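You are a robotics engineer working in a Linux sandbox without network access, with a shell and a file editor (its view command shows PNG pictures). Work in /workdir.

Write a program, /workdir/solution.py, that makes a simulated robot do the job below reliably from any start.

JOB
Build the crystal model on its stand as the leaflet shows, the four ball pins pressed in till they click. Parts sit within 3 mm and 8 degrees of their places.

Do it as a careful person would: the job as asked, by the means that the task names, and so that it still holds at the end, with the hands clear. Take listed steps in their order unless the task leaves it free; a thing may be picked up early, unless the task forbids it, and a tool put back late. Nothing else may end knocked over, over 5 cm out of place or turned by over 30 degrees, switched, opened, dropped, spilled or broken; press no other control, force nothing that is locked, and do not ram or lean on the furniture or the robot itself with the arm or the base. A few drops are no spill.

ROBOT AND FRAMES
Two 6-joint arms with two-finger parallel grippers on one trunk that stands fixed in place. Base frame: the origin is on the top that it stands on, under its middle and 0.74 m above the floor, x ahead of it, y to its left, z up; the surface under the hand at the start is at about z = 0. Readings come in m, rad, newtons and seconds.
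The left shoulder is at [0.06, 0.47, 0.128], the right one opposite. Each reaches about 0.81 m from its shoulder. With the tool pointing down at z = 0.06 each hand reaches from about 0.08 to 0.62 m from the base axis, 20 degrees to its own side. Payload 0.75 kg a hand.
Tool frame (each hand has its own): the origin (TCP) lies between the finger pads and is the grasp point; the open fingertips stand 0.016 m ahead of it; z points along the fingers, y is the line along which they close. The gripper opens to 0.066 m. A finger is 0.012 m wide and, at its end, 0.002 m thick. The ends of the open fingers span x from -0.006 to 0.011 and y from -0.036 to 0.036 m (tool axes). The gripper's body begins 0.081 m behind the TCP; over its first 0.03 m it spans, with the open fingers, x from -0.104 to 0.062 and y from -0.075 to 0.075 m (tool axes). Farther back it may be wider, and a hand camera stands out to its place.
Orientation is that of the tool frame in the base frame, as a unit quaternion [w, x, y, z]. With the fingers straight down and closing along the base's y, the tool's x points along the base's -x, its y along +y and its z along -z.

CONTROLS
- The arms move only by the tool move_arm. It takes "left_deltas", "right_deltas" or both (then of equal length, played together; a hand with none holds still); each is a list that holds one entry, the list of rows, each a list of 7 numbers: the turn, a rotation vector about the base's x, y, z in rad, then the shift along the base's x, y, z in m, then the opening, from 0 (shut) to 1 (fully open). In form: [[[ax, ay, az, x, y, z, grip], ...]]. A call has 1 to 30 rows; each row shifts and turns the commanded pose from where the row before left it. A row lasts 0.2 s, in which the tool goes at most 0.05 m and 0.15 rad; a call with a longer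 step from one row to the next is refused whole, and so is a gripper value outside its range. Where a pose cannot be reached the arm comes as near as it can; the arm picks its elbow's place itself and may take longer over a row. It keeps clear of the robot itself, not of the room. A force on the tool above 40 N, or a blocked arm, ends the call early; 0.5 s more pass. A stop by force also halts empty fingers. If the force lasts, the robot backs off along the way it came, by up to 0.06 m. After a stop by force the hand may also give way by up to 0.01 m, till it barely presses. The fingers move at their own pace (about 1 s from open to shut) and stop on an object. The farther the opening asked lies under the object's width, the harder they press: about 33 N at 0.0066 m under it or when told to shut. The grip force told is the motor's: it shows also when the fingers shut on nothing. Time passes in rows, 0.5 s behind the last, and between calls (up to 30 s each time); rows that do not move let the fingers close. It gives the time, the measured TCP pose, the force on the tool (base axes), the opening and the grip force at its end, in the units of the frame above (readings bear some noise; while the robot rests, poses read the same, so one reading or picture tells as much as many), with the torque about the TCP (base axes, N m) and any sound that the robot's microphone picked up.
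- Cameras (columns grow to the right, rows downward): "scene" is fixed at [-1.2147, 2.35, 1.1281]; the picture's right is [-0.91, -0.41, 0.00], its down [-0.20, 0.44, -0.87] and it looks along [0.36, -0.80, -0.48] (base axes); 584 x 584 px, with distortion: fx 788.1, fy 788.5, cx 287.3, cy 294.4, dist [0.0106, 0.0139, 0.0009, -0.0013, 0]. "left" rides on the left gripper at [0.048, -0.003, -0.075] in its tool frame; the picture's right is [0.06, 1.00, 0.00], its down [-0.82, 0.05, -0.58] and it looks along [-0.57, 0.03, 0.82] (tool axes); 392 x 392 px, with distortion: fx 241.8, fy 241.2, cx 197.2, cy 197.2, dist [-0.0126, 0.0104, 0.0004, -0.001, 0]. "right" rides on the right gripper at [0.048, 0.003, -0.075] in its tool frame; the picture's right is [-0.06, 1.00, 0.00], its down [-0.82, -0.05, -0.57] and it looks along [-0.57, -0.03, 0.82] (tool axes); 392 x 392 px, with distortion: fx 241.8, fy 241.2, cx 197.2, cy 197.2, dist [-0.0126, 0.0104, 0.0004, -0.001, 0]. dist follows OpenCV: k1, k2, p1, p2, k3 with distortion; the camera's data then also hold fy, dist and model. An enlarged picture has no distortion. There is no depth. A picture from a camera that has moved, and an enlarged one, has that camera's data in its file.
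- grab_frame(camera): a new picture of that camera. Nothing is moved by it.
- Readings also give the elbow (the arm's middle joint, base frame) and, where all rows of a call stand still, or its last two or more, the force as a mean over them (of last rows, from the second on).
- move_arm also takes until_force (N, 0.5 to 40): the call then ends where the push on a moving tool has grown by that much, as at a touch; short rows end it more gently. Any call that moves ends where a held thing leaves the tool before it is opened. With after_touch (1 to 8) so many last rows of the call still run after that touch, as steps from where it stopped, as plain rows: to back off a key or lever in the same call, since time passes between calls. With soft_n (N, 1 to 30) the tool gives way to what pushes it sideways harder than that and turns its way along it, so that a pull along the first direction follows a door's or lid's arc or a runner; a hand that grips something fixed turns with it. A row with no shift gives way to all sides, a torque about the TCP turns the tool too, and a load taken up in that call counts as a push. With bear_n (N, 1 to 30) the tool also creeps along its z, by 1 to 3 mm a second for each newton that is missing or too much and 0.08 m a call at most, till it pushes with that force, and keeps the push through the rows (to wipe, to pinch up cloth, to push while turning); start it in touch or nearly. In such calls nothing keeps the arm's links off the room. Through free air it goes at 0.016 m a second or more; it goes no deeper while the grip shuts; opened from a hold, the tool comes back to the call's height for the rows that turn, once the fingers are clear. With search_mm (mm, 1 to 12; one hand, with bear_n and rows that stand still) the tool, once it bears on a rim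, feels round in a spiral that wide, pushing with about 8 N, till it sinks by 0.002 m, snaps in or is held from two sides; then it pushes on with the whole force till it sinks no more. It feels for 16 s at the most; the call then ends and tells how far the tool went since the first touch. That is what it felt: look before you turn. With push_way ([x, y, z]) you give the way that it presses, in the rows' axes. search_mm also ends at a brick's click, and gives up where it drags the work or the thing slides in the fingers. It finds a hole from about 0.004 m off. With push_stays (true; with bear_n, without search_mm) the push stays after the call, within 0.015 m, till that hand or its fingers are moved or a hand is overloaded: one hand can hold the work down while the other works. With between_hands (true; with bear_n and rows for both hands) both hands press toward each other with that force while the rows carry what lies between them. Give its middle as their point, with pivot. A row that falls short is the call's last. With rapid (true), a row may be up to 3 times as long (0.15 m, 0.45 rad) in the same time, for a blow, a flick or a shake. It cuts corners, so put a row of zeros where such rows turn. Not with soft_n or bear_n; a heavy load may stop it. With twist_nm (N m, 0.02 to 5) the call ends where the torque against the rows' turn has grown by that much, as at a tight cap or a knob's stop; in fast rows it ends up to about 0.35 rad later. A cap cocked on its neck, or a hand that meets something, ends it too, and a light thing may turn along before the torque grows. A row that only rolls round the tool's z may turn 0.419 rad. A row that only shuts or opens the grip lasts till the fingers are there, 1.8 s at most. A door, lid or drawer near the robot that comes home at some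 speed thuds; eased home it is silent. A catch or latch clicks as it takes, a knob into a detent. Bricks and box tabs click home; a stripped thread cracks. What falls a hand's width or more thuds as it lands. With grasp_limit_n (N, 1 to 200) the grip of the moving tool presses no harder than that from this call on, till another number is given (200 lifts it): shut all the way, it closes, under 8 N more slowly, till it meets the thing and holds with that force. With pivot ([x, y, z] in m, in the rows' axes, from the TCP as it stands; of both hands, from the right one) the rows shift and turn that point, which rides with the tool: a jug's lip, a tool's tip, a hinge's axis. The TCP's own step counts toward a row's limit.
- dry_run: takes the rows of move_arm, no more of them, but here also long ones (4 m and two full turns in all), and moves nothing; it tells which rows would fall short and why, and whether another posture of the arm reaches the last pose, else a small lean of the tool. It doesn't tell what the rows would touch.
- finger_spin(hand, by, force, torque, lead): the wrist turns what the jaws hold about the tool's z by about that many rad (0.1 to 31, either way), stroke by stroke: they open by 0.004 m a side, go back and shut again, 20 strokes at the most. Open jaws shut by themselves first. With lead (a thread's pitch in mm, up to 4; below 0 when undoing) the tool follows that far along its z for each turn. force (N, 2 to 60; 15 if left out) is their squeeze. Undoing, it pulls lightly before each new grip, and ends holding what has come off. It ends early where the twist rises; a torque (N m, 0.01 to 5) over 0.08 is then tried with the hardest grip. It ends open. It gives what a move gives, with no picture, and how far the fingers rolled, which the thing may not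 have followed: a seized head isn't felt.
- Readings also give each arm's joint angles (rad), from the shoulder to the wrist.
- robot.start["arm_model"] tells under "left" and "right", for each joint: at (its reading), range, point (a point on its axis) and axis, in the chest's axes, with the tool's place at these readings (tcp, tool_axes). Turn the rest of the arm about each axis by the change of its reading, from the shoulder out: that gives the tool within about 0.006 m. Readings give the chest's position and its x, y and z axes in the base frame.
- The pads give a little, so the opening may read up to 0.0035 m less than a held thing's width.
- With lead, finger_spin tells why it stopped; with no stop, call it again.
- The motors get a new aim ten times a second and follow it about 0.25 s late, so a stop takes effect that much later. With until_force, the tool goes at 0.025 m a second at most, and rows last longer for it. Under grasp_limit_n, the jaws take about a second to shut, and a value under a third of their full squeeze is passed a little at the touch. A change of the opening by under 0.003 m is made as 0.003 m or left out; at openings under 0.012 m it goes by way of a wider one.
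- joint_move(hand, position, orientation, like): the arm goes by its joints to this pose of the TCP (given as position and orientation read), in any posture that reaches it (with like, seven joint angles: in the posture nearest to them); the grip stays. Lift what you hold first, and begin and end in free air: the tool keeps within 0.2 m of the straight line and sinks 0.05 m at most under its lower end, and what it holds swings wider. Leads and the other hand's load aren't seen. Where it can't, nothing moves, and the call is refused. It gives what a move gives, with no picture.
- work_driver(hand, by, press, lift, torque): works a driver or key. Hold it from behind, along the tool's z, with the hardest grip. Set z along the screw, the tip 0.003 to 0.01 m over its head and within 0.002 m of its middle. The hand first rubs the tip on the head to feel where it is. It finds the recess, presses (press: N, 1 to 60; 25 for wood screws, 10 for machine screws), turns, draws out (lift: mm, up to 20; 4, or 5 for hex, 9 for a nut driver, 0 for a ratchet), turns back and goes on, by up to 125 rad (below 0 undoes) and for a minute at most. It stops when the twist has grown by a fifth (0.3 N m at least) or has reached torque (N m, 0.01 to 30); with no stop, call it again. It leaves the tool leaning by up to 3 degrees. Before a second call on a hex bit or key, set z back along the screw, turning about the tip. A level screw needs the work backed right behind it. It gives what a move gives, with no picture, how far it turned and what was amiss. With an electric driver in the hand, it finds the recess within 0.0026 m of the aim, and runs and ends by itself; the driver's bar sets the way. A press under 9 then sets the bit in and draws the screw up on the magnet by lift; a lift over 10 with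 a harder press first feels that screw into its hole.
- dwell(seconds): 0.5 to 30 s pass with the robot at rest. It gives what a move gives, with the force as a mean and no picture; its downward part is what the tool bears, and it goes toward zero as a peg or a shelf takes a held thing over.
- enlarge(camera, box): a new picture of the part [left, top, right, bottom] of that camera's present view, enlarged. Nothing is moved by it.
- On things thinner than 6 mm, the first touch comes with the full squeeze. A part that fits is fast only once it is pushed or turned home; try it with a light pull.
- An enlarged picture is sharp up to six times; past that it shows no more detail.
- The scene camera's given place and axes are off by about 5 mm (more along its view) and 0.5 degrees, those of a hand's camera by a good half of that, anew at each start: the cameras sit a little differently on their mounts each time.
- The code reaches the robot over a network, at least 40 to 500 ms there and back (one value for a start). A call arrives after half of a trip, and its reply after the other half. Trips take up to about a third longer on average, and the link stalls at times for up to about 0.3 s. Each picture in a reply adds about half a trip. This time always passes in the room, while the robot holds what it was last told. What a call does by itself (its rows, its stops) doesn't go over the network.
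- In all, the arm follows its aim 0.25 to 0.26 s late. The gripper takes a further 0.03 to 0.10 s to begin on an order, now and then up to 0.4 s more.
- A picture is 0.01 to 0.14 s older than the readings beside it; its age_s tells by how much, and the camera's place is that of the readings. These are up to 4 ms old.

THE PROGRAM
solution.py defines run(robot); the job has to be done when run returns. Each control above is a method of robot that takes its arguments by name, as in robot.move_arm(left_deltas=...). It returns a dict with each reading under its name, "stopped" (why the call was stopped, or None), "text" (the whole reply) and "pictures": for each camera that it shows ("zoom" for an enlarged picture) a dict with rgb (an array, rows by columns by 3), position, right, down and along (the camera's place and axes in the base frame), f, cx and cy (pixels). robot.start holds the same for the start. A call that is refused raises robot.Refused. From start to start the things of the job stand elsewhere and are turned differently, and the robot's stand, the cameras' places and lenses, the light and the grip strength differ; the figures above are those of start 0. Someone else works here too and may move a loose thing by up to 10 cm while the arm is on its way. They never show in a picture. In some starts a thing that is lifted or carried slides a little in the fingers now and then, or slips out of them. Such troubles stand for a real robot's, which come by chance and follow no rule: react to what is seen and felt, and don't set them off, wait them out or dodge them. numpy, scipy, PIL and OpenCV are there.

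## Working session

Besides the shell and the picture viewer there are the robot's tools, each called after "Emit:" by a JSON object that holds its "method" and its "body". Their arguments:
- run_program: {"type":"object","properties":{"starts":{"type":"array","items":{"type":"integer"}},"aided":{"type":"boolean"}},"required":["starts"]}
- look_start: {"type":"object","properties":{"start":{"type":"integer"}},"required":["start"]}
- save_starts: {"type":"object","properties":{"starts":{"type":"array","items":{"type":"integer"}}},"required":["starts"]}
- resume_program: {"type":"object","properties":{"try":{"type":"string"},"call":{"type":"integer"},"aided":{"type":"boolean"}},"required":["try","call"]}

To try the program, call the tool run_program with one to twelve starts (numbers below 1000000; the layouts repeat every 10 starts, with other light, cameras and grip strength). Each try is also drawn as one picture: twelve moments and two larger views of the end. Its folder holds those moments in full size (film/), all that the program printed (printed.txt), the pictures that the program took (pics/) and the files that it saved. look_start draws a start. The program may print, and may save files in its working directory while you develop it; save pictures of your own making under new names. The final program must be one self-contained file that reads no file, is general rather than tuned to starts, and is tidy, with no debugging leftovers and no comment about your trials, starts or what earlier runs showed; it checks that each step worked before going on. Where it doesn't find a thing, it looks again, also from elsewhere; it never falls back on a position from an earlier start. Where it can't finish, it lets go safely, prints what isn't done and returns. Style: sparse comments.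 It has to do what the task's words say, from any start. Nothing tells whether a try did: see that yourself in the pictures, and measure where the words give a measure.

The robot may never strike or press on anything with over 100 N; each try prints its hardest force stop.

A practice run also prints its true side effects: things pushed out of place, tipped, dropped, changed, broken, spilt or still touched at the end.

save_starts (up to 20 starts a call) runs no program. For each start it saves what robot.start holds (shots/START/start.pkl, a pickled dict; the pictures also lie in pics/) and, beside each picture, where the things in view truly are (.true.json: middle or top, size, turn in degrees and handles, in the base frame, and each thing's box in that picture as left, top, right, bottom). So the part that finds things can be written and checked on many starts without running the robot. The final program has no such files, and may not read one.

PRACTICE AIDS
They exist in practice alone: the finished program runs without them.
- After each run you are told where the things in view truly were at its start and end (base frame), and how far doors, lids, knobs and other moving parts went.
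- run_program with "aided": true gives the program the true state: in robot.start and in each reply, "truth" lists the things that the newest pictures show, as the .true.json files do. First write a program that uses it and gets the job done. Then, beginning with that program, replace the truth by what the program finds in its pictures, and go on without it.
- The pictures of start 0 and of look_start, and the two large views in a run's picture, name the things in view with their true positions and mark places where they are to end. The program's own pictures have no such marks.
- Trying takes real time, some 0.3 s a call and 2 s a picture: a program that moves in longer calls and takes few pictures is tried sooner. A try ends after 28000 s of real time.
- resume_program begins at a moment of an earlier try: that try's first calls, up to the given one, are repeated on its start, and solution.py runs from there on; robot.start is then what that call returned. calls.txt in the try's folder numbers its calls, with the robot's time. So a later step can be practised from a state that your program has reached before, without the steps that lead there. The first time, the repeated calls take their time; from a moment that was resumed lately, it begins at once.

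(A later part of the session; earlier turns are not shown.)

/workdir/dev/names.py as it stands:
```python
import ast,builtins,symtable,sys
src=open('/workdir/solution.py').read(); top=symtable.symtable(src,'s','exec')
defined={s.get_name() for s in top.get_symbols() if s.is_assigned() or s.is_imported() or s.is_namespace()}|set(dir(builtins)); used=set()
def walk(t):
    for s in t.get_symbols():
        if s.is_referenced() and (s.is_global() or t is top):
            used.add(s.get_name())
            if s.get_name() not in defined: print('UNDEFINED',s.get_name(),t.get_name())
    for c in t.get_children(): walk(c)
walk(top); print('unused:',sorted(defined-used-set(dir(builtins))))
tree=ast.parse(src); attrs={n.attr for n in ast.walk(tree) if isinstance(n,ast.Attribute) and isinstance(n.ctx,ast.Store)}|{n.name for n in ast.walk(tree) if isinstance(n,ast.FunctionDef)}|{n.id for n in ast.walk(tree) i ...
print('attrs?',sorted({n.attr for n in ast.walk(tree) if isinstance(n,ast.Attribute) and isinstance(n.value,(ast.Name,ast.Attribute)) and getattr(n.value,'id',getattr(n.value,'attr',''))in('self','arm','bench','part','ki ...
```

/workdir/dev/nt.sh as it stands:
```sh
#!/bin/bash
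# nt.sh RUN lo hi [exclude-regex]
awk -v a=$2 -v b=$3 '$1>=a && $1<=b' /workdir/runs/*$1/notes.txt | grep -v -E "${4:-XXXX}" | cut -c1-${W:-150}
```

```bash
cd /workdir && cat src/g_plan.py src/f_bench.py
```

```text
# ---------------------------------------------------------------- planning

def tool_turns():
    leans = [np.sin(lean) * circle(n) - np.cos(lean) * UP
             for lean, n in ((1e-6, 1), (0.17, 8), (0.34, 12), (0.5, 16), (0.65, 20), (0.79, 24))]
    rolls = about(2, np.arange(24) * np.pi / 12) @ np.diag([-1.0, 1, -1])
    return (swing(-UP, np.concatenate(leans))[:, None] @ rolls).reshape(-1, 3, 3)


TURNS = tool_turns()
FLIP = np.diag([1.0, -1, -1, 1])
CRUISE, BACK_OFF, LIFT, HOVER = 0.172, 0.045, 0.04, 0.016
LEAST_ROOM, RELEASE_PLAY = 0.002, 0.009
PRESS_GAP, PRESSED = 0.008, np.array([PAD_X, 0, 0.0305])  # the opening, and the ball's place under the fingertips

Goal = namedtuple("Goal", "T rise fall")  # a part's resting pose, the height it comes from, how far it may slide down
Grasp = namedtuple("Grasp", "cost hold tool gap depth width", defaults=[None] * 4)
Plan = namedtuple("Plan", "cost arm grasp goal T fall")


def strain(q):
    return np.sum(np.exp((Q_LOW - q).clip(None, 0) / 0.08) + np.exp((q - Q_HIGH).clip(None, 0) / 0.08), -1)


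def lean_cost(T):
    return (angle(T[..., :3, 2], -UP) / 0.8) ** 2


def crowding(room):
    return np.where(room < LEAST_ROOM, np.inf, (np.clip(0.007 - room, 0, None) / 0.0025) ** 2)


def outward(arm, T):
    return unit((T[..., :3, 3] - arm.shoulder) * [1, 1, 0])


def slant(arm, T):
    """How much a way up has to lean away from the arm's own foot."""
    return 0.45 * np.clip((0.175 - norm(T[..., :2, 3] - arm.shoulder[:2])) / 0.04, 0, 1)


def lifted(arm, T):
    return shifted(T, LIFT * (UP + slant(arm, T)[..., None] * outward(arm, T)))


def foot_room(arm, q, gap):
    """Roughly how far the hand, where the robot believes it to be, is from the zone kept free around its foot."""
    hand = (lattice([0], (-gap / 2, gap / 2), [-0.018], 0.052) + lattice([0], (-0.023, 0.023), [-0.091], 0.084)
            + [[-0.088, 0, -0.107, 0.06]])
    X = placed(arm.chain(q - SAG * arm.gravity(q))[0], np.array(hand))
    return (np.hypot((norm(X[..., :2] - arm.shoulder[:2]) - 0.085).clip(0), X[..., 2] - 0.063) - X[..., 3]).min(-1)


def grip_choices(part, down_shaft):
    """Tool orientations with their gripped points, and what speaks against each."""
    kind, axis, R = part.kind, part.T[:3, 2], TURNS
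    if kind is FRAME:
        points, R = np.repeat(apply(part.T, SOCKETS), len(R), 0), np.tile(R, (4, 1, 1))
        square = unit(points - part.place) * np.sign(np.sum((points - part.place) * R[:, :, 1], 1) + 1e-9)[:, None]
    else:
        along = np.sign(R[:, :, 2] @ axis) * (kind.foot - 0.015) * isinstance(kind, Sleeve) + down_shaft
        points, square = part.place - np.outer(along, axis), unit(R[:, :, 1] - np.outer(R[:, :, 1] @ axis, axis))
    near = angle(R[:, :, 1], square) < 0.15
    R = np.where(near[:, None, None], swing(R[:, :, 1], square) @ R, R)
    cost = 10 * (R[:, :, 1] @ axis) ** 2 + 2.5 * (down_shaft > 0)
    if isinstance(kind, Bead):
        cost += 2 * (np.arccos(np.abs(R @ unit(LENS) @ axis)) - 0.7).clip(0, 0.6)
    keep = near | (kind.layer in RADIUS and not down_shaft)
    return R[keep], points[keep], cost[keep]


def grasps(bench, arm, part):
    """The ways to grip a part. A pin may be taken by its ball or farther down, by its shaft."""
    return [grasp for down_shaft in ((0, 0.03, 0.046) if part.kind is PIN else (0,))
            for grasp in grasps_at(bench, arm, part, down_shaft)]


def grasps_at(bench, arm, part, down_shaft):
    R, points, base_cost = grip_choices(part, down_shaft)
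    for T in arm.failed_grasps:
        base_cost += (0.7 + 2.5 * (np.sum(R * T[:3, :3], (1, 2)) > 2.9)) * (norm(points - T[:3, 3]) < 0.022)
    kind, solids, own = part.kind, bench.solids(part), part_solids(part.kind, part.T)
    width = 2 * kind.stem if down_shaft else kind.width
    best, tools, sizes = np.full(len(R), np.inf), pose(points, R), np.zeros((len(R), 3))
    for depth, shallow in ((0.007, 0), (0.009, 0.7), (0.0115, 3), (0.0135, 8)):
        T = pose(points - R @ [PAD_X, 0, depth], R)
        q, usable = arm.joints_for(np.array([T, backed(T, 0.02), backed(T, BACK_OFF), lifted(arm, T)]))
        for play, narrow in ((0.018, 0), (0.009, 1)):
            cost = base_cost + shallow + narrow + lean_cost(T) + strain(q).max(0)
            cost += ((0.012 - foot_room(arm, q, width + play).min(0)).clip(0) / 0.007) ** 2
            i = np.flatnonzero(usable.all(0) & (cost < np.minimum(best, 40)))
            shut = placed(T[i], jaws(width))
            room = np.minimum(clearance(hand_spheres(arm, q[:, i], width + play), solids, 0.008).min(0),
                              clearance(shut, solids, 0.008))
            cost = cost[i] + crowding(room - (clearance(shut, own, 0.002) < -0.0015))
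            i, cost = i[cost < best[i]], cost[cost < best[i]]
            best[i], tools[i], sizes[i] = cost, T[i], (width + play, depth, width)
    holds = inv(tools) @ part.T
    if kind.flips:
        holds[holds[:, 2, 2] > 0] @= FLIP
    return [Grasp(cost, hold, tool, *size) for cost, hold, tool, size in zip(best, holds, tools, sizes) if cost < np.inf]


def best_plan(bench, arm, kind, grasp_list, goals):
    """The cheapest way to bring a part, in one of these grasps, to one of these goals; None if there is none."""
    if not grasp_list:
        return None
    n = 4 if kind is FRAME else 24
    rests = np.array([goal.T for goal in goals])[:, None] @ flat(0, 0, np.arange(n) * 2 * np.pi / n)
    holds = inv(np.array([grasp.hold for grasp in grasp_list]))
    reserve = grasp_list[0].tool is not None  # a part that is yet to be gripped will not sit quite as planned
    g, s, y = np.nonzero(np.einsum("syi,gi->gsy", rests[..., 2, :3], holds[:, :3, 2]) < -0.48 - 0.1 * reserve)
    tools = rests[s, y] @ holds[g]
    rises, falls = np.array([goal[1:] for goal in goals])[s].T
    costs = np.array([grasp.cost for grasp in grasp_list])[g] + lean_cost(tools)
    if kind in (PIN, TUBE, SPINDLE):
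        costs += np.where(rises == LIFT, 3, 40) * (holds[g, 2, 0] + 0.03).clip(0, 0.3)  # seen end on by the camera
    order, solids, best = np.argsort(costs), bench.solids(), None

    def column(i, heights):
        return arm.joints_for(shifted(tools[i], heights[..., None] * UP))

    def room_at(q):
        return clearance(hand_spheres(arm, q, kind.width + RELEASE_PLAY), solids, 0.012) - 0.0015 * (1 + reserve)

    def unseen(i):
        sight = np.linspace(apply(tools[i], LENS), apply(rests[s[i], y[i]], -0.4 * kind.foot * UP), 16, axis=1)
        return clearance(np.insert(sight + rises[i, None, None] * UP, 3, 0.006, -1), solids, 0.001) < 0

    for i in np.array_split(order, len(order) // 1500 + 1):
        if not len(i) or best and costs[i[0]] > best.cost - 0.3:
            break
        q, usable = column(i, np.array([falls[i], rises[i]]))
        i, q = i[usable.all(0)], q[:, usable.all(0)]
        costs[i] += 2.5 * unseen(i) * (rises[i] != LIFT)
        rough = costs[i] + strain(q).max(0) + crowding(room_at(q[0]))
        i = i[np.argsort(rough)[:min(80, np.isfinite(rough).sum())]]
        if not len(i):
            continue
        heights = np.linspace(rises[i], 0, 14)
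        q, usable = column(i, heights)
        total = costs[i] + np.maximum.accumulate(strain(q) + crowding(room_at(q) * usable)) + (heights / 0.06) ** 2
        total[heights > falls[i] + 1e-6] = np.inf
        level, j = np.unravel_index(total.argmin(), total.shape)
        if total[level, j] < (best.cost if best else np.inf):
            k = i[j]
            best = Plan(total[level, j], arm, grasp_list[g[k]], goals[s[k]], rests[s[k], y[k]], heights[level, j])
    return best


def resting_goals(bench, kind, giver, taker, hold=None):
    """Ways to leave a part on the table so that the taker can grip it well: standing, lying, or as it is held."""
    attitudes = [] if kind is PIN else [(pose(kind.foot * UP), (0.4, -0.4) if kind is FRAME else (0,))]
    if kind is not FRAME:
        lying = pose(max(kind.ball, kind.stem) * UP, about(1, -1.41 if kind is PIN else -np.pi / 2))
        attitudes.append((lying, (-0.8, -0.35, 0.35, 0.8)))
    if hold is not None:
        hanging = FLIP @ pose(R=hold[:3, :3])
        spheres = placed(hanging, kind.spheres())
        attitudes.append((shifted(hanging, (spheres[:, 3] - spheres[:, 2]).max() * UP), (np.pi,)))
    x, y = (values.ravel() for values in np.meshgrid(np.arange(0.055, 0.47, 0.015), np.arange(-0.36, 0.37, 0.015)))
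    away, solids = np.arctan2(y - taker.shoulder[1], x - taker.shoulder[0]), bench.solids()
    for attitude, turns in attitudes:
        rests = np.concatenate([flat(x, y, away + turn) @ attitude for turn in turns])
        room = clearance(placed(shifted(rests, UP), kind.spheres()), [(shifted(T, UP), *rest) for T, *rest in solids], 0.05)
        cost = np.where(room < 0.012, np.inf, ((0.05 - room) / 0.03) ** 2)
        cost += (np.clip(0.22 - norm(rests[:, :2, 3] - bench.stand[:2, 3]), 0, None) / 0.08) ** 2
        cost += (np.clip(0.2 - norm(rests[:, :2, 3]), 0, None) / 0.07) ** 2
        for arm in (giver, taker):
            cost += ((norm(rests[:, :2, 3] - arm.shoulder[:2]) - 0.38) / 0.13) ** 2
        for _ in range(8):
            T = rests[cost.argmin()]
            if np.isfinite(cost.min()):
                yield Goal(T, LIFT, 0.0)
            cost[(norm(rests[:, :3, 3] - T[:3, 3]) < 0.05) & (norm(rests[:, :3, 1] - T[:3, 1]) < 0.3)] = np.inf


def pressing_pose(bench, arms, pin):
    """An arm and a tool pose that set both fingertips on top of a pin's ball."""
    R, options = TURNS[TURNS[:, 2, 2] < -0.9], []
    T = pose(pin.place - R @ PRESSED, R)
    for rank, arm in enumerate(arms):
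        q, usable = arm.joints_for(np.array([T, shifted(T, 0.03 * UP)]))
        room = clearance(hand_spheres(arm, q[0], PRESS_GAP), bench.solids(pin)) * usable.all(0)
        cost = rank + 8 * lean_cost(T) + 2 * strain(q).max(0) + crowding(room - 0.005) + 0.1 * norm(q[0] - arm.q)
        options.append((cost.min(), rank, arm, T[cost.argmin()]))
    if not np.isfinite(min(options)[0]):
        raise Halt("the pin cannot be reached from above")
    return min(options)[2:]


def viewpoint(bench, arm, X, distances, penalty, pitches=(0.2, 0.38)):
    """Joint readings from which the hand's camera has X in plain view; penalty rates the directions from X."""
    rays = [about(0, side) @ about(1, -pitch) @ UP for pitch in pitches for side in (-0.33, 0, 0.33)
            if pitch < 0.25 or not side and not arm.held]
    spots = np.array([LENS + distance * ray for distance in distances for ray in rays])
    R = np.repeat(TURNS[::2], len(spots), 0)
    T = pose(X - (R @ np.tile(spots, (len(TURNS[::2]), 1))[..., None])[..., 0], R)
    q, usable = arm.joints_for(T)
    usable &= T[:, 2, 3] > CRUISE + 0.012
    q, eyes, solids = q[usable], apply(T[usable], LENS), bench.solids()
    cost = penalty(unit(eyes - X)) + 5 * norm(eyes - X) + 2 * strain(q) + norm((q - arm.q) * [1, 1, 1, 0.5, 0.5, 0.3])
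    for i in np.array_split(np.argsort(cost), len(cost) // 40 + 1):
        spheres = hand_spheres(arm, q[i], arm.gap, True)
        sight = X + unit(eyes[i] - X)[:, None] * np.linspace(0.085, 0.25, 20)[:, None]
        plain = clearance(np.insert(sight, 3, 0.012, -1), bench.fixtures) > 0
        good = plain & (clearance(spheres, solids) > 0.02) & ((spheres[..., 2] - spheres[..., 3]).min(1) > CRUISE - 0.005)
        if good.any():
            return q[i[good.argmax()]]
    raise Halt("there is no viewpoint")


def route(bench, arm, goal):
    """Joint readings that lead to the goal well clear of everything: up, across and down."""
    solids, gap, rng = bench.solids(), max(arm.gap, arm.grip * FULL_GAP), np.random.default_rng(0)

    def raised(q, level, drawn_in=0.0):
        spheres, T = hand_spheres(arm, q, gap, True), arm.tool_at(q)
        rise = level - (spheres[:, 2] - spheres[:, 3]).min()
        if rise < 0.004 and not drawn_in:
            return q
        ways = UP + np.outer(slant(arm, T) - np.array([0, 0.3, 0.6, 1, 1.5]), outward(arm, T))
        options = arm.joints_for(shifted(T, max(rise, 0) * ways - drawn_in * outward(arm, T)))[0]
        return options[np.argmax(options[:, 2] > Q_LOW[2])].clip(Q_LOW, Q_HIGH)

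    def spare_room(path):
        spheres = hand_spheres(arm, between([arm.q, *path], 30), gap, True)
        room = clearance(spheres, solids)
        run = np.r_[0, np.cumsum(norm(np.diff(spheres[..., :3], axis=0)).max(1))]
        needed = np.minimum(np.minimum(room[0] + 0.08 * run, room[-1] + 0.08 * (run[-1] - run)) - 0.004, 0.018)
        return (room - needed).min(), room.min() - min(room[0] - 0.002, room[-1] - 0.002, 0.005)

    def candidates():
        if np.abs(goal - arm.q).max() < 0.25:
            yield [goal]
        for drawn_in, level in product((0, 0.06, 0.12), (CRUISE, CRUISE + 0.025, CRUISE + 0.06)):
            detour = [raised(q, level, drawn_in) for q in (arm.q, goal) if drawn_in and q[1] > -0.3]
            yield [raised(arm.q, level), *detour, raised(goal, level), goal]
        for _ in range(150):
            ends = [raised(q, rng.uniform(0.08, 0.24)) for q in (arm.q, goal)]
            knots = np.array([ends[0], raised(np.mean(ends, 0), rng.uniform(0.18, 0.26)), ends[1]])
            yield [*(knots + rng.normal(size=(3, 6)) * rng.uniform(0, 0.2, (3, 1))).clip(Q_LOW, Q_HIGH), goal]

    rated = []
    for path in candidates():
        spare, least = spare_room(path)
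        if spare > 0:
            return path
        rated += [(spare, path)] * bool(least > 0)
    if not rated:
        raise Halt("there is no clear way")
    return max(rated, key=lambda entry: entry[0])[1]


# ---------------------------------------------------------------- the bench

def lattice(xs, ys, zs, radius):
    return [[x, y, z, radius] for x in xs for y in ys for z in zs]


def finger_spheres():
    for z in (0.0155, 0.011, 0.005, -0.002, -0.011, -0.022, -0.036, -0.052, -0.07):
        radius = 0.001 + 0.13 * (0.016 - z)
        wide = 0.0053 + 0.262 * (0.016 - z) - 0.8 * radius
        yield from lattice(PAD_X + np.array([-wide, 0, wide]), [radius], [z], radius)


PAD_X = 0.003
LENS = np.array([0.048, 0, -0.075])
FINGER = np.array(list(finger_spheres()))
PALM = np.array(lattice((-0.017, 0.002, 0.021), np.linspace(-0.064, 0.064, 9), [-0.093], 0.014)
                + lattice([0], (-0.015, 0.015), (-0.13, -0.17), 0.036)
                + lattice((-0.047, -0.07, -0.093), (-0.01, 0.01), (-0.112, -0.138), 0.018)
                + [[0.052, 0, -0.083, 0.016]])
PEGS = np.array([[x, y, 0] for x in (-0.095, -0.03, 0.035) for y in (0.093, 0.031, -0.031, -0.093)][:-1])


def placed(T, spheres):
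    centres = apply(T, spheres[:, :3])
    return np.concatenate([centres, np.broadcast_to(spheres[:, 3:], centres.shape[:-1] + (1,))], -1)


def covering(parts):
    return np.concatenate([NOTHING, *(placed(part.T, part.kind.spheres()) for part in parts)]) + [0, 0, 0, 0.0015]


def jaws(gap):
    finger = FINGER + [0, gap / 2, 0, 0]
    return np.r_[finger, finger * [1, -1, 1, 1]]


def hand_spheres(arm, q, gap, loaded=False):
    """Spheres that cover the hand and the forearm at these joint readings."""
    load = [placed(arm.hold, arm.held.spheres())] if loaded and arm.held else []
    T, joints, _ = arm.chain(q + arm.bend(q))
    shares = np.linspace(0, 1, 8)[:, None]
    forearm = apply(arm.base(), joints[..., 3:4, :] * (1 - shares) + joints[..., 2:3, :] * shares)
    forearm = np.concatenate([forearm, np.full(forearm.shape[:-1] + (1,), 0.04)], -1)
    hand = placed(arm.base() @ T, np.concatenate([jaws(gap), PALM, *load]))
    return np.concatenate([hand, forearm], -2)


def solid(T, centre, half=(0, 0, 0), radius=0.0):
    """A box with rounded edges; it also serves as a ball or a rod."""
    return T @ pose(centre), np.array(half, float), radius


def part_solids(kind, T):
    if kind is FRAME:
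        bars = [solid(T, c, np.abs(np.cross(UP, c)) + [0, 0, 0.001], 0.003) for c in SOCKETS]
        return bars + [solid(T, c, (0.004, 0.004, 0), 0.004) for c in CORNERS]
    top = (kind.foot - kind.stem) * kind.flips
    bottom, square = kind.stem - kind.foot, 0.3 * kind.stem
    stem = solid(T, (top + bottom) / 2 * UP, square + (top - bottom) / 2 * UP, kind.stem - square)
    return [solid(T, (0, 0, 0), radius=kind.ball)] * (kind.ball > 0) + [stem] * (kind.stem > 0)


def clearance(spheres, solids, enough=0.03):
    """The room that each set of spheres has from the table and the solids."""
    every = spheres.reshape(-1, 4)
    room = np.minimum(every[:, 2] - every[:, 3] + 0.0015, enough)
    low, high = (np.ascontiguousarray((every[:, :3] + s * (every[:, 3:] + enough)).T) for s in (-1, 1))
    for T, half, radius in solids:
        centre, extent = T[:3, 3], np.abs(T[:3, :3]) @ half + radius
        near = np.flatnonzero((low[2] < centre[2] + extent[2]) & (low[1] < centre[1] + extent[1])
                              & (high[1] > centre[1] - extent[1]) & (low[0] < centre[0] + extent[0])
                              & (high[0] > centre[0] - extent[0]))
        beyond = np.abs((every[near, :3] - centre) @ T[:3, :3]) - half
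        distance = norm(beyond.clip(0)) + beyond.max(1).clip(None, 0) - radius - every[near, 3]
        room[near] = np.minimum(room[near], distance)
    return room.reshape(spheres.shape[:-1]).min(-1)


class Part:
    def __init__(self, kind, T, setbacks=0):
        self.kind, self.T, self.setbacks, self.doubted_by = kind, T, setbacks, None

    @property
    def place(self):
        return self.T[:3, 3]


class Bench:
    """What is known of the things on the table. Fitted parts are kept in the stand's frame."""

    def __init__(self):
        self.stand, self.loose, self.fitted, self.pegs = None, [], [], []
        self.furniture = {"mast": [solid(np.eye(4), (-0.005, 0, 0.2), (0, 0, 0.2), 0.055)]}

    @property
    def fixtures(self):
        return sum(self.furniture.values(), [])

    def set_arm(self, side, T):
        plate = [solid(T @ flat(0, 0, k * np.pi / 4), (0, 0, 0), (0.1025, 0.0425, 0.018)) for k in range(4)]
        self.furniture["arm", side] = plate + [solid(T, (0, 0, 0.07), (0, 0, 0.05), 0.07)]

    def set_tray(self, side, T):
        """The beads' tray on the left has pegs; the other has a rack and two rests."""
        if side == "left":
            fittings, self.pegs = [], [solid(T, peg, (0, 0, 0.021), 0.0028) for peg in PEGS]
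        else:
            fittings = [solid(T, (x, -0.035, 0), (0.005, 0.07, 0.0165)) for x in (0.017, 0.073)]
            fittings.append(solid(T, (-0.1, -0.027, 0), (0.015, 0.089, 0.0255)))
        self.furniture["tray", side] = fittings + [solid(T, (0, 0, 0), (0.135, 0.125, TRAY_TOP - 0.0015))]

    def set_leaflet(self, T):
        self.furniture["leaflet"] = [solid(T @ pose(R=about(1, 0.3)), (0.04, 0, 0.15), (0.042, 0.212, 0.16)),
                                     solid(T, (0.1, 0, 0), (0.08, 0.212, 0.06))]

    def on_stand(self):
        return [Part(part.kind, self.stand @ part.T) for part in self.fitted]

    def solids(self, without=None):
        solids = self.fixtures + self.pegs + [solid(self.stand, (0, 0, 0), (0.075, 0.075, DECK - 0.001))]
        solids += [solid(self.stand, rod, (0, 0, ROD_TOP - 0.003), 0.003) for rod in RODS]
        for part in self.loose + self.on_stand():
            if part is not without:
                solids += part_solids(part.kind, part.T)
        return solids

    def blockers(self, but_at=None):
        """Whatever may hide an edge, leaving out the part at one place."""
        return covering(part for part in self.loose + self.on_stand()
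                        if but_at is None or norm(part.place - but_at) > 0.012)

    def before_stand(self, arm):
        return covering(self.loose + ([Part(arm.held, arm.tool() @ arm.hold)] if arm.held else []))

    def missing(self, kind):
        return kind.count - sum(part.kind is kind for part in self.loose + self.fitted)

    def could_lie_at(self, X):
        taken = any(norm(part.place - X) < 0.018 and part.kind is not FRAME for part in self.loose + self.on_stand())
        highest = ROD_TOP if norm(X[:2] - self.stand[:2, 3]) < 0.08 else 0.1
        return (not taken and -0.1 < X[0] < 0.68 and abs(X[1]) < 0.72 and X[2] < highest
                and clearance(np.array([[*X, 0]]), self.fixtures) > 0.004)

    def threaded(self, part):
        """Whether a loose part is on a rod or in a socket, where it cannot simply be picked up."""
        x = apply(inv(self.stand), part.place)
        holds = SOCKETS if part.kind is PIN else CENTRE if part.kind is FRAME else RODS
        return norm(x[:2] - holds[:, :2]).min() < 0.006 and (part.kind is not PIN or x[2] > 0.08)

    def move_stand(self, T):
        self.stand = flat(*planar(T))
        for fitted in self.on_stand():
            self.loose = [part for part in self.loose if norm(part.place - fitted.place) > 0.012]

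    def review_balls(self, views, least=2):
        """Brings the loose beads and pins up to date with these pictures."""
        for colour, level in BALL_LEVELS.items():
            known = [part for part in self.loose if part.kind.layer == colour]
            for part in known:
                dots = part.place + 0.009 * circle(8)
                shares = [np.mean(sample(view.layer(colour), view.project(dots)) > level) for view in views
                          if view.sees(view.project(dots)).all()]
                if len(shares) > 1 and max(shares) < 0.4:
                    self.loose.remove(part)
            for centre, sightings in locate_balls(views, colour):
                same = [part for part in known if part in self.loose and norm(part.place - centre) < 0.018]
                if same and sightings >= least:
                    same[0].T = pose(centre, same[0].T[:3, :3])
                elif sightings >= least and self.could_lie_at(centre):
                    self.loose.append(self.ball_part(views, colour, centre))

    def ball_part(self, views, colour, centre):
        if colour == "red":
            axis, score = shaft_of(views, centre, self.blockers(centre))
            note('red ball', centre, score)  #D
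            if score > 0.125:
                return Part(PIN, pointing(centre, axis))
        return Part(RED if colour == "red" else GREEN, pose(centre))

    def look_for(self, kind, views, low, high):
        """Adds the spindles, tubes or frame that these pictures show, as far as any are missing."""
        if kind is FRAME:
            guesses = list(frame_guesses(views, low, high))
        else:
            guesses = [sleeve_at(views, kind, X, self.blockers()) for X in sleeve_guesses(views, kind, low, high)
                       if self.could_lie_at(X + 0.02 * UP)]
        guesses += [self.stand @ pose(seat) for step, places, z in STEPS if step is kind for seat in places + z * UP]
        fits = [Fit(kind.outline, T, facing(views, T[:3, 3]), [0.1] * 3 + [0.004] * 3, 0.004, self.blockers())
                for T in guesses]
        for fit in fits:
            fit.support = credit(fit, facing(views, fit.T[:3, 3]), kind)
        for fit in sorted(fits, key=lambda fit: -fit.support):
            if fit.support > 0.55 and self.missing(kind) > 0 and self.could_lie_at(fit.T[:3, 3]):
                self.loose.append(Part(kind, fit.T))
```

```bash
cd /workdir && cat src/e_find.py src/c_xkit.py; cat dev/rec.py dev/build.sh
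```

```text
# ---------------------------------------------------------------- finding things

def fit_stand(view, T, fitted, solids, spread=(0.02, 0.02, 0.03, 0.006, 0.006, 0.006)):
    """Fits the stand, with the balls that are already on it."""
    def loaded(eye):
        limbs = [(part.place, limb(part.kind.layer, eye - part.place, part.kind.ball, 0.88, 16))
                 for part in fitted if part.kind.layer in RADIUS]
        return deck_outline(eye) + [(layer, X + place, *ways) for place, (layer, X, *ways) in limbs]

    coarse = Fit(loaded, T, [view], spread, 1.3 * spread[3], np.r_[solids, placed(T, covering(fitted))]).T
    solids = np.r_[solids, placed(coarse, covering(fitted))]
    return Fit(lambda eye: loaded(eye) + ROD_ENDS, T, [view], spread, 0.0007, solids, start=coarse)


def search_stand(views, near, reach, yaw=0.0, fitted=()):
    """Finds the stand by its wood, or by its balls once they cover it."""
    yaws, balls = yaw + np.radians(np.arange(-45, 45, 3)), [part for part in fitted if part.kind.layer in RADIUS]
    if len(balls) < 5:
        image, X = top_view(views, "wood", DECK, near - reach, near + reach, 0.003)
        return best_patch(image.clip(-0.1, 0.4), X, *rectangle(0.075, 0.075), yaws)
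    shifts, score = np.arange(-0.13, 0.131, 0.005), 0
    poses = flat(*(values.ravel() for values in np.meshgrid(near[0] + shifts, near[1] + shifts, yaws)))
    for view, part in product(views, balls):
        colour = part.kind.layer
        cover = cv2.GaussianBlur((view.layer(colour) > BALL_LEVELS[colour]).astype(np.float32), (0, 0), 0.03 * view.f)
        score = score + sample(cover, view.project(apply(poses, part.place)))
    return poses[score.argmax()]


def search_tray(views):
    side = -views[0].arm.sign
    image, X = top_view(views, "warm", TRAY_TOP, (0.05, side * 0.33 - 0.33), (0.65, side * 0.33 + 0.33), 0.004)
    T = best_patch(image.clip(0, 0.7), X, *rectangle(0.135, 0.125, 0.02), np.radians(np.arange(-30, 31, 1.5)))
    return flat(*planar(Fit(tray_outline, T, views, [0.01, 0.01, 0.02, 0.005, 0.005, 0.005], 0.008).T))


def search_leaflet(views):
    def weight(x, y):
        outside = np.maximum(-x, np.abs(y) - 0.206)
        return -np.sign(outside) * (outside < 0.02) * (x < 0.03)

    image, X = top_view(views, "grey", 0.005, (0.35, -0.45), (0.7, 0.45), 0.004)
    T = best_patch(image.clip(-0.17), X, weight, 0.23, np.radians(np.arange(-21, 22, 1.5)))
    return Fit(leaflet_outline, T, views, [0.001, 0.02, 0.03, 0.01, 0.02, 0.001], 0.02)


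def locate_balls(views, colour):
    """The centres on which two or more pictures agree."""
    sightings = [(view.eye, view.T[:3, :3] @ axis, RADIUS[colour] / np.sin(half))
                 for view in views for axis, half in view.balls(colour)]
    if not sightings:
        return []
    eyes, rays, far = map(np.array, zip(*sightings))
    along = rays[:, :, None] * rays[:, None]
    weights = ((np.eye(3) - along) / 0.006 ** 2 + along / 0.05 ** 2) / far[:, None, None] ** 2
    guesses, left, centres = eyes + far[:, None] * rays, np.ones(len(far), bool), []
    pulls = (weights @ guesses[..., None])

    def misses(X):
        d = X[..., None, :] - guesses
        return np.einsum("...ni,nij,...nj->...n", d, weights, d)

    for i in np.argsort(far):
        if left[i]:
            agree = (misses(np.linalg.solve(weights + weights[i], pulls + pulls[i])[..., 0]) < 9) & left
            agree = agree[np.argmax(agree.sum(1) * agree[:, i])]
            if agree[i] and agree.sum() > 1:
                centres.append((np.linalg.solve(weights[agree].sum(0), pulls[agree].sum(0))[:, 0], agree.sum()))
                left &= ~agree
    return centres


def streaks(views, layer, X, radius, solids):
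    """How well each row of points stands out from both its sides, as a thin rod there would."""
    total, count = np.zeros(len(X)), np.zeros(len(X))
    for view in views:
        across = (radius + 0.003) * unit(np.cross(X[:, -1] - X[:, 0], X[:, 0] - view.eye))[:, None]
        uv = view.project(np.array([X, X - across, X + across]))
        seen = view.sees(uv).all(0) & ~hidden(view.eye, X.reshape(-1, 3), solids).reshape(X.shape[:2])
        middle, one, other = sample(view.layer(layer), uv)
        if layer == "any":
            contrast = np.sqrt(np.sum((middle - one) * (middle - other), -1).clip(0)) - 0.3 * norm(one - other)
        else:
            contrast = middle - np.maximum(one, other)
        total += np.sum(np.clip(contrast / 0.2, 0, 1) * seen, 1)
        count += seen.sum(1)
    return total / (count + 0.2 * count.max() + 1)


def mark_scores(views, kind, centre, axes, solids=NOTHING):
    """How clearly the bore of a bead, or the shaft and collar of a pin, would show along each axis."""
    points, tangents, outs = (np.concatenate([line[i] for line in kind.marks()]) for i in (1, 2, 3))
    total, count = np.zeros(len(axes)), np.zeros(len(axes))
    for view in views:
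        eye = view.eye - centre
        upward = axes * np.sign(axes @ eye)[:, None] if kind.flips else axes
        R = np.swapaxes(toward(eye, upward), 1, 2)
        X = centre + points @ R
        uv, along, outward = (view.project(X + 1e-4 * d) for d in (0, tangents @ R, outs @ R))
        normal = unit(along - uv)[..., ::-1] * [1, -1]
        normal *= np.sign(np.sum(normal * (outward - uv), -1))[..., None]
        blur = round(0.5 + 0.00015 * view.f / norm(eye), 1)
        (x, y), edges = np.moveaxis(normal, -1, 0), sample(view.edges(blur), uv)
        match = edges[..., 0] * (x * x - y * y) + edges[..., 1] * 2 * x * y
        if kind.flips:
            inside, outside = sample(view.layer("dark", 1.0), np.array([uv + k * blur * normal for k in (-1.5, 1.5)]))
            match = 0.7 * match + 0.3 * (inside - outside) / (np.abs(inside - outside) + 0.1)
            weight = np.clip(2.5 * upward @ unit(eye) - 0.8, 0, 1)[:, None]
        else:
            weight = ~hidden(view.eye, X.reshape(-1, 3), np.r_[solids, [[*centre, 1.1 * kind.ball]]]).reshape(match.shape)
        weight = weight * view.sees(uv + 3 * normal) * view.sees(uv - 3 * normal)
        total += np.mean(weight * match, 1)
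        count += weight.mean(1)
    return total / (count + 0.25) if kind.flips else 0.08 + (total - 0.08 * count) / len(views)


def axis_of(views, kind, centre, guess, cone, solids=NOTHING):
    """The likeliest axis within a cone, and its score."""
    spacing = 0.0008 / kind.foot
    for cone, spacing in ((cone, spacing), (2 * spacing, spacing / 5)):
        axes = globe(int(4 * np.pi / spacing ** 2), (1 - np.cos(cone)) / 2) @ swing(UP, guess).T
        scores = mark_scores(views, kind, centre, axes, solids)
        guess = axes[scores.argmax()]
    return guess, scores.max()


def shaft_of(views, centre, solids):
    """The axis of a pin that rests with its ball at the centre, and its score."""
    views, axes = facing(views, centre), globe(6000)
    axes = axes[np.abs(centre[2] - PIN.foot * axes[:, 2] - 0.037) < 0.038]
    X = centre - axes[:, None] * np.linspace(0.02, PIN.foot - 0.004, 10)[:, None]
    scores, tries = streaks(views, "any", X, PIN.stem, np.r_[solids, [[*centre, PIN.ball + 0.002]]]), []
    for _ in range(3):
        guess = axes[scores.argmax()]
        tries.append(axis_of(views, PIN, centre, guess, 0.12, solids))
        scores[angle(axes, guess) < 0.17] = -1
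    return max(tries, key=lambda entry: entry[1])


def fit_part(views, kind, T, turn, shift, solids=NOTHING):
    """Fits a part that may have turned and shifted about so far from the pose T."""
    if kind.layer not in RADIUS:
        return Fit(kind.outline, T, views, [min(turn, 0.08)] * 3 + [shift] * 3, 1.5 * shift, solids)
    return Fit(lambda eye: kind.outline(eye)[:1], T, views, [1e-4] * 3 + [shift] * 3, 1.5 * shift, solids)


def credit(fit, views, kind):
    """A fit's support, lessened where a black, grey or white part would look coloured, as shadows do."""
    X = apply(fit.T, kind.spheres()[:, :3])
    tints = [-tint for view in views for tint in sample(view.layer("grey"), view.project(X))[view.sees(view.project(X))]]
    return fit.support - 2.5 * max(np.median(tints) - 0.1, 0) if tints and kind.layer not in RADIUS else fit.support


def aimed(T, axis):
    return pose(T[:3, 3], swing(T[:3, 2], axis) @ T[:3, :3])


def fit_held(view, kind, T, grip, cone):
    """The pose of a part that may have slid or turned about the grip, and whether it shows clearly."""
    if kind.layer not in RADIUS:
        turns = cone * np.array([0, -0.25, 0.25, -0.5, 0.5, -0.8, 0.8])
        moved = [fit_part([view], kind, grip @ pose(R=about(1, turn)) @ inv(grip) @ T, 0.06, 0.003).T for turn in turns]
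        fits = [fit_part([view], kind, guess, 0.015, 0.001) for guess in [T, *moved]]
        fit = max(fits, key=lambda fit: fit.support - min(1.5 * norm(offset(fit.T, T)[:3]), 0.12))
        note("held fit", fit.support, fit.points, np.array([f.support for f in fits]))  #D
        end_on = kind is not FRAME and angle(view.eye - T[:3, 3], T[:3, 2]) < 0.25
        return (fit.T, True) if fit.support > 0.55 and not end_on else (T, False)
    fit = fit_part([view], kind, T, 0, 0.008 * cone)
    if fit.support < 0.45:
        return T, False
    axis, score = axis_of([view], kind, fit.T[:3, 3], T[:3, 2], cone)
    note("held axis", fit.support, score)  #D
    return (aimed(fit.T, axis), True) if score > (0.33 if kind.flips else 0.38) else (fit.T, False)


def facing(views, X, n=6):
    """The nearest pictures that show a point."""
    showing = [view for view in views if view.sees(view.project(X + 0.012 * globe(12))).any()]
    return sorted(showing, key=lambda view: norm(view.eye - X) / view.f)[:n]


def sleeve_guesses(views, kind, low, high):
    """Poses of spindles or tubes, standing or lying, wherever their colour shows in a top view."""
    peaks = []
    for z in (0.04, 0.015):
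        image, X = top_view(views, kind.layer, z, low, high)
        image = np.nan_to_num(image, nan=np.nanmax(image)).astype(np.float32)
        raised = cv2.morphologyEx(image, cv2.MORPH_TOPHAT, cv2.getStructuringElement(cv2.MORPH_ELLIPSE, (19, 19)))
        raised = cv2.GaussianBlur(cv2.erode(raised, np.ones((3, 3))), (0, 0), 2)
        tops = (raised == cv2.dilate(raised, np.ones((15, 15)))) & (raised > 0.06)
        peaks += list(X[tops][np.argsort(-raised[tops])[:25]])
    return peaks


def sleeve_at(views, kind, X, solids):
    lying, shifts = circle(60), np.r_[CENTRE, 0.003 * circle(6)]
    poses = [pointing(X * [1, 1, 0] + shifts + (level + kind.foot) * UP, UP) for level in (0, TRAY_TOP, DECK)]
    poses += [pointing(X * [1, 1, 0] + along * lying + (level + max(kind.ball, kind.stem)) * UP,
                       unit(lying + 13 * kind.ball * UP))
              for level in (0, TRAY_TOP, DECK) for along in (0, 0.008, 0.016, 0.024)]
    poses, views = np.concatenate(poses), facing(views, X)
    spine = np.linspace(-0.95, 0.95, 12) * kind.foot
    scores = streaks(views, kind.layer, apply(poses, spine[np.abs(spine) > kind.ball, None] * UP), kind.stem, solids)
    return poses[scores.argmax()]


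def frame_guesses(views, low, high):
    def weight(x, y):
        off = np.abs(np.maximum(np.abs(x), np.abs(y)) - 0.05)
        return (off < 0.003) * 1.0 - (np.abs(off - 0.009) < 0.003)

    for z in (0.021, 0.013, 0.004):
        image, X = top_view(views, "white", z + 0.003, low, high)
        yield shifted(best_patch(image, X, weight, 0.09, np.radians(np.arange(0, 90, 3))), z * UP)


# ---------------------------------------------------------------- the kit

CORNERS = circle(4) * 0.05 * np.sqrt(2)
SOCKETS = heading(np.arange(4) * np.pi / 2) * 0.05
CENTRE = np.zeros((1, 3))
RODS = np.r_[CORNERS, CENTRE]
TRAY_TOP, DECK, SOCKET_TOP, ROD_TOP = 0.009, 0.024, 0.0265, 0.151
ROD_ENDS = [ring("light", rod + 0.15 * UP, 0.0029) for rod in RODS]


def beaded(a, b, radius, spacing):
    n = int(norm(np.subtract(b, a)) / spacing) + 2
    return np.c_[np.linspace(a, b, n), np.full(n, radius)]


class Kind:
    """A sort of part: a ball, a stem or both, reaching down to its foot."""
    flips = True

    def __init__(self, name, layer, count, foot, ball=0.0, stem=0.0):
        self.name, self.layer, self.count, self.foot, self.ball, self.stem = name, layer, count, foot, ball, stem
        self.width = 2 * (stem or ball)

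    def spheres(self):
        reach = (self.foot - 0.6 * self.stem) * UP
        stem = beaded(-reach, reach * self.flips, self.stem, 0.005) if self.stem else NOTHING
        return np.r_[[[0, 0, 0, self.ball]], stem]


class Bead(Kind):
    def marks(self):
        """The edges that tell its axis, for an eye on the side of +x and +z."""
        return [ring("dark", self.foot * UP, 0.00466, 18), ring("dark", (self.foot - 0.00135) * UP, 0.0035, 14)]

    def outline(self, eye):
        side = np.sign(eye[2])
        marks = self.marks() if side * unit(eye - side * self.foot * UP)[2] > 0.35 else []
        return [limb(self.layer, eye, self.ball, 0.88)] + turned(marks, toward(eye, side * UP))


class Sleeve(Kind):
    def outline(self, eye):
        lines = flanks("any", eye, self.stem, -self.foot, self.foot, 24) + ends("any", eye, self.stem, self.foot)
        end = np.sign(eye[2]) * UP
        if unit(eye - self.foot * end) @ end > 0.4:
            lines.append(ring("dark", (self.foot - 0.0006) * end, 0.0035, 16))
        if self.ball:
            lines = [shown(line, eye, np.array([[0, 0, 0, 1.05 * self.ball]])) for line in lines]
            lines.append(shown(limb(self.layer, eye, self.ball, n=40), eye, self.spheres()[1:] * [1, 1, 1, 1.15]))
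        return lines


class Pin(Kind):
    flips = False

    def marks(self):
        top, bottom, tip, eye = -0.0606, -0.0637, -0.0766, heading(0)
        return [ring("any", top * UP, 0.0055, 20, keep=lambda out: out @ eye > -0.75),
                ring("any", bottom * UP, 0.0055, 20, keep=lambda out: out @ eye > 0),
                ring("any", tip * UP, self.stem, 12, keep=lambda out: out @ eye > 0),
                *flanks("any", eye, self.stem, top + 0.007, -0.018, 8),
                *flanks("any", eye, self.stem, tip + 0.001, tip + 0.006, 3)]

    def outline(self, eye):
        ball = np.array([[0, 0, 0, 1.05 * self.ball]])
        return [limb("red", eye, self.ball, 0.95)] + [shown(line, eye, ball) for line in turned(self.marks(), toward(eye, UP))]


class Frame(Kind):
    def spheres(self):
        bars = [beaded(a, b, 0.005, 0.006) for a, b in zip(CORNERS, np.roll(CORNERS, 1, 0))]
        return np.concatenate([np.c_[CORNERS, [0.008] * 4], *bars])

    def outline(self, eye):
        lines, up = [], np.sign(eye[2]) * UP
        for middle in SOCKETS:
            along = 0.75 * np.cross(UP, middle)
            for out in unit([middle, -middle]):
                edge = middle + self.stem * out
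                edge = edge - 0.0034 * up * np.sign(out @ (eye - edge))
                lines.append(line("white", edge - along, edge + along, out, 14))
        for c in CORNERS:
            lines += [ring("white", c + 0.0037 * up, 0.008, 28, lambda out: (out @ c > 0) & (out @ (eye - c) < 0)),
                      ring("white", c - 0.0037 * up, 0.008, 28, lambda out: (out @ c > 0.02) & (out @ (eye - c) > 0)),
                      ring("dark", c + self.foot * up, 0.005, 10)]
        return lines


GREEN = Bead("green bead", "green", 8, 0.016, ball=0.017)
RED = Bead("red bead", "red", 2, 0.0137, ball=0.015)
SPINDLE = Sleeve("grey spindle", "grey", 1, 0.0363, ball=0.012, stem=0.0065)
TUBE = Sleeve("black tube", "dark", 4, 0.03, stem=0.007)
PIN = Pin("ball pin", "red", 4, 0.078, ball=0.015, stem=0.00287)
PIN.width = 0.03
FRAME = Frame("white frame", "white", 1, 0.004, stem=0.004)
KINDS = GREEN, RED, SPINDLE, TUBE, PIN, FRAME
RADIUS = {"green": GREEN.ball, "red": RED.ball}
STEPS = [(RED, CENTRE, 0.04), (SPINDLE, CENTRE, 0.09), (GREEN, CORNERS, 0.04), (PIN, SOCKETS, 0.09),
         (TUBE, CORNERS, 0.086), (RED, CENTRE, 0.14), (FRAME, CENTRE, 0.12), (GREEN, CORNERS, 0.14)]


def deck_outline(eye):
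    sockets = [ring("brass", c + SOCKET_TOP * UP, 0.00617, keep=lambda out: out @ unit(eye - c) < 0.12)
               for c in np.r_[SOCKETS, CENTRE]]
    return sockets + slab("wood", eye, 0.075, 0.075, DECK)


def tray_outline(eye):
    return slab("warm", eye, 0.1352, 0.1252, TRAY_TOP)


def leaflet_outline(eye):
    left, up, foot = np.array([0, 0.206, 0]), np.array([0.064, 0, 0.2]), 0.004 * UP
    sides = [line("white", foot + side, foot + side + up, unit(side)) for side in (left, -left)]
    return sides + [line("white", foot - 0.95 * left, foot + 0.95 * left, -unit(up), 32)]


def plate_outline(eye):
    return [line("grey", *apply(flat(0, 0, yaw), [[0.1024, -0.03, 0.012], [0.1024, 0.03, 0.012]]), heading(yaw), 8)
            for yaw in np.arange(8) * np.pi / 4 if heading(yaw) @ eye > 0]


import pickle, time, traceback
np.set_printoptions(precision=2, suppress=True, linewidth=250)
NOTES, KEPT, REC = [], [], [None]
def note(*a, keep=None):
    r = REC[0]
    NOTES.append(f"{r.n if r else 0} " + ' '.join(f'{x:.3g}' if isinstance(x, (float, np.floating)) else ' '.join(str(x).split()) for x in a))
    if keep: KEPT.append((r.n if r else 0, keep[0], keep[1] and keep[1].name, keep[2], [(v.n, v.T) for v in keep[3]]))
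_init = View.__init__
def _view_init(s, *a):
    _init(s, *a); s.n = REC[0].n if REC[0] else 0
View.__init__ = _view_init
class Rec:
    def __init__(s, robot):
        s.r = robot; s.start = robot.start; s.Refused = robot.Refused; s.log = [('start', {}, s.pack(robot.start))]; s.n = 0; REC[0] = s
    def pack(s, r):
        r = dict(r); r['pictures'] = {k: dict(p, rgb=None) for k, p in r.get('pictures', {}).items()}
        return r
    def __getattr__(s, name):
        def f(**kw):
            if s.n > 1500: raise RuntimeError("too many calls")
            r = getattr(s.r, name)(**kw); s.n += 1
            s.log.append((name, kw, s.pack(r)))
            extra = [l for l in r['text'].split('\n') if not l.startswith(('left_', 'right_', 'clock', 'chest')) and "allow a turn" not in l and "stops so far" not in l and 'mean' not in l]
            if name not in ('enlarge', 'dry_run') and (extra or r['stopped']): note('   CALL', extra)
            return r
        return f
def run(robot):
    robot = Rec(robot); t = time.time(); b = Builder(robot)
    try: main(b)
    except Exception: note(traceback.format_exc()); print(traceback.format_exc()[-300:])
    print('fitted', len(b.bench.fitted), 'cpu', round(time.process_time()), 'wall', round(time.time() - t), 'halts', sum('HALT' in n or 'MISSING' in n for n in NOTES))
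    open('notes.txt', 'w').write('\n'.join(NOTES) + '\n')
    state = dict(arms={a.side: (a.cal, a.origin, a.cast) for a in b.arms}, stand=b.bench.stand, fixtures=b.bench.fixtures, pegs=b.bench.pegs,
                 loose=[(p.kind.name, p.T) for p in b.bench.loose], fitted=[(p.kind.name, p.T) for p in b.bench.fitted])
    pickle.dump((robot.log, KEPT, state), open('log.pkl', 'wb'))
def main(b):
    try: b.build()
    except Halt as h: print('STOPPED', h); note('STOPPED', h)
    b.withdraw()
#!/bin/bash
# build.sh [dev files...]
cd /workdir; cat src/*.py > solution.py
if [ $# -gt 0 ]; then cat dev/rec.py >> solution.py; for f in "$@"; do cat dev/$f >> solution.py; done; fi
python3 -m py_compile solution.py && wc -l solution.py
python3 dev/names.py
```

```bash
cd /workdir && ls runs/017_start78 runs/017_start78/pics | tail -20; tail -5 runs/017_start78/calls.txt | cut -c1-250; cat runs/017_start78/printed.txt; W=170 dev/nt.sh 017_start76 800 1000 | head -70
```

```text
080_zoom.json
080_zoom.png
082_zoom.json
082_zoom.png
085_zoom.json
085_zoom.png
088_zoom.json
088_zoom.png
089_zoom.json
089_zoom.png
091_zoom.json
091_zoom.png
094_zoom.json
094_zoom.png
098_zoom.json
098_zoom.png
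100_zoom.json
100_zoom.png
104_zoom.json
104_zoom.png
78 158.3 s enlarge
79 164.3 s move_arm
80 170.3 s move_arm
81 170.4 s enlarge
82 176.4 s move_arm
802 stock {'green bead': 1}
830 stock {'green bead': 1}
836 stock {'green bead': 1}
836 ==== green bead 1
838 stand 0.69 232 {'brass': 9, 'wood': 47, 'red': 56, 'green': 35, 'light': 13} [-2.81 -3.1 1.88 0.05 -0.36 0.15]
866 stock {'green bead': 1}
894 stock {'green bead': 1}
900 stock {'green bead': 1}
900 ==== green bead 1
902 stand 0.706 235 {'brass': 12, 'wood': 48, 'red': 57, 'green': 37, 'light': 12} [-2.52 -3.47 -0.07 0.16 0.27 0.14]
930 stock {'green bead': 1}
958 stock {'green bead': 1}
964 stock {'green bead': 1}
964 ==== green bead 1
966 stand 0.713 230 {'brass': 13, 'wood': 47, 'red': 58, 'green': 35, 'light': 11} [-2.09 -2.89 0.36 0.11 -0.05 0.35]
994 stock {'green bead': 1}
```

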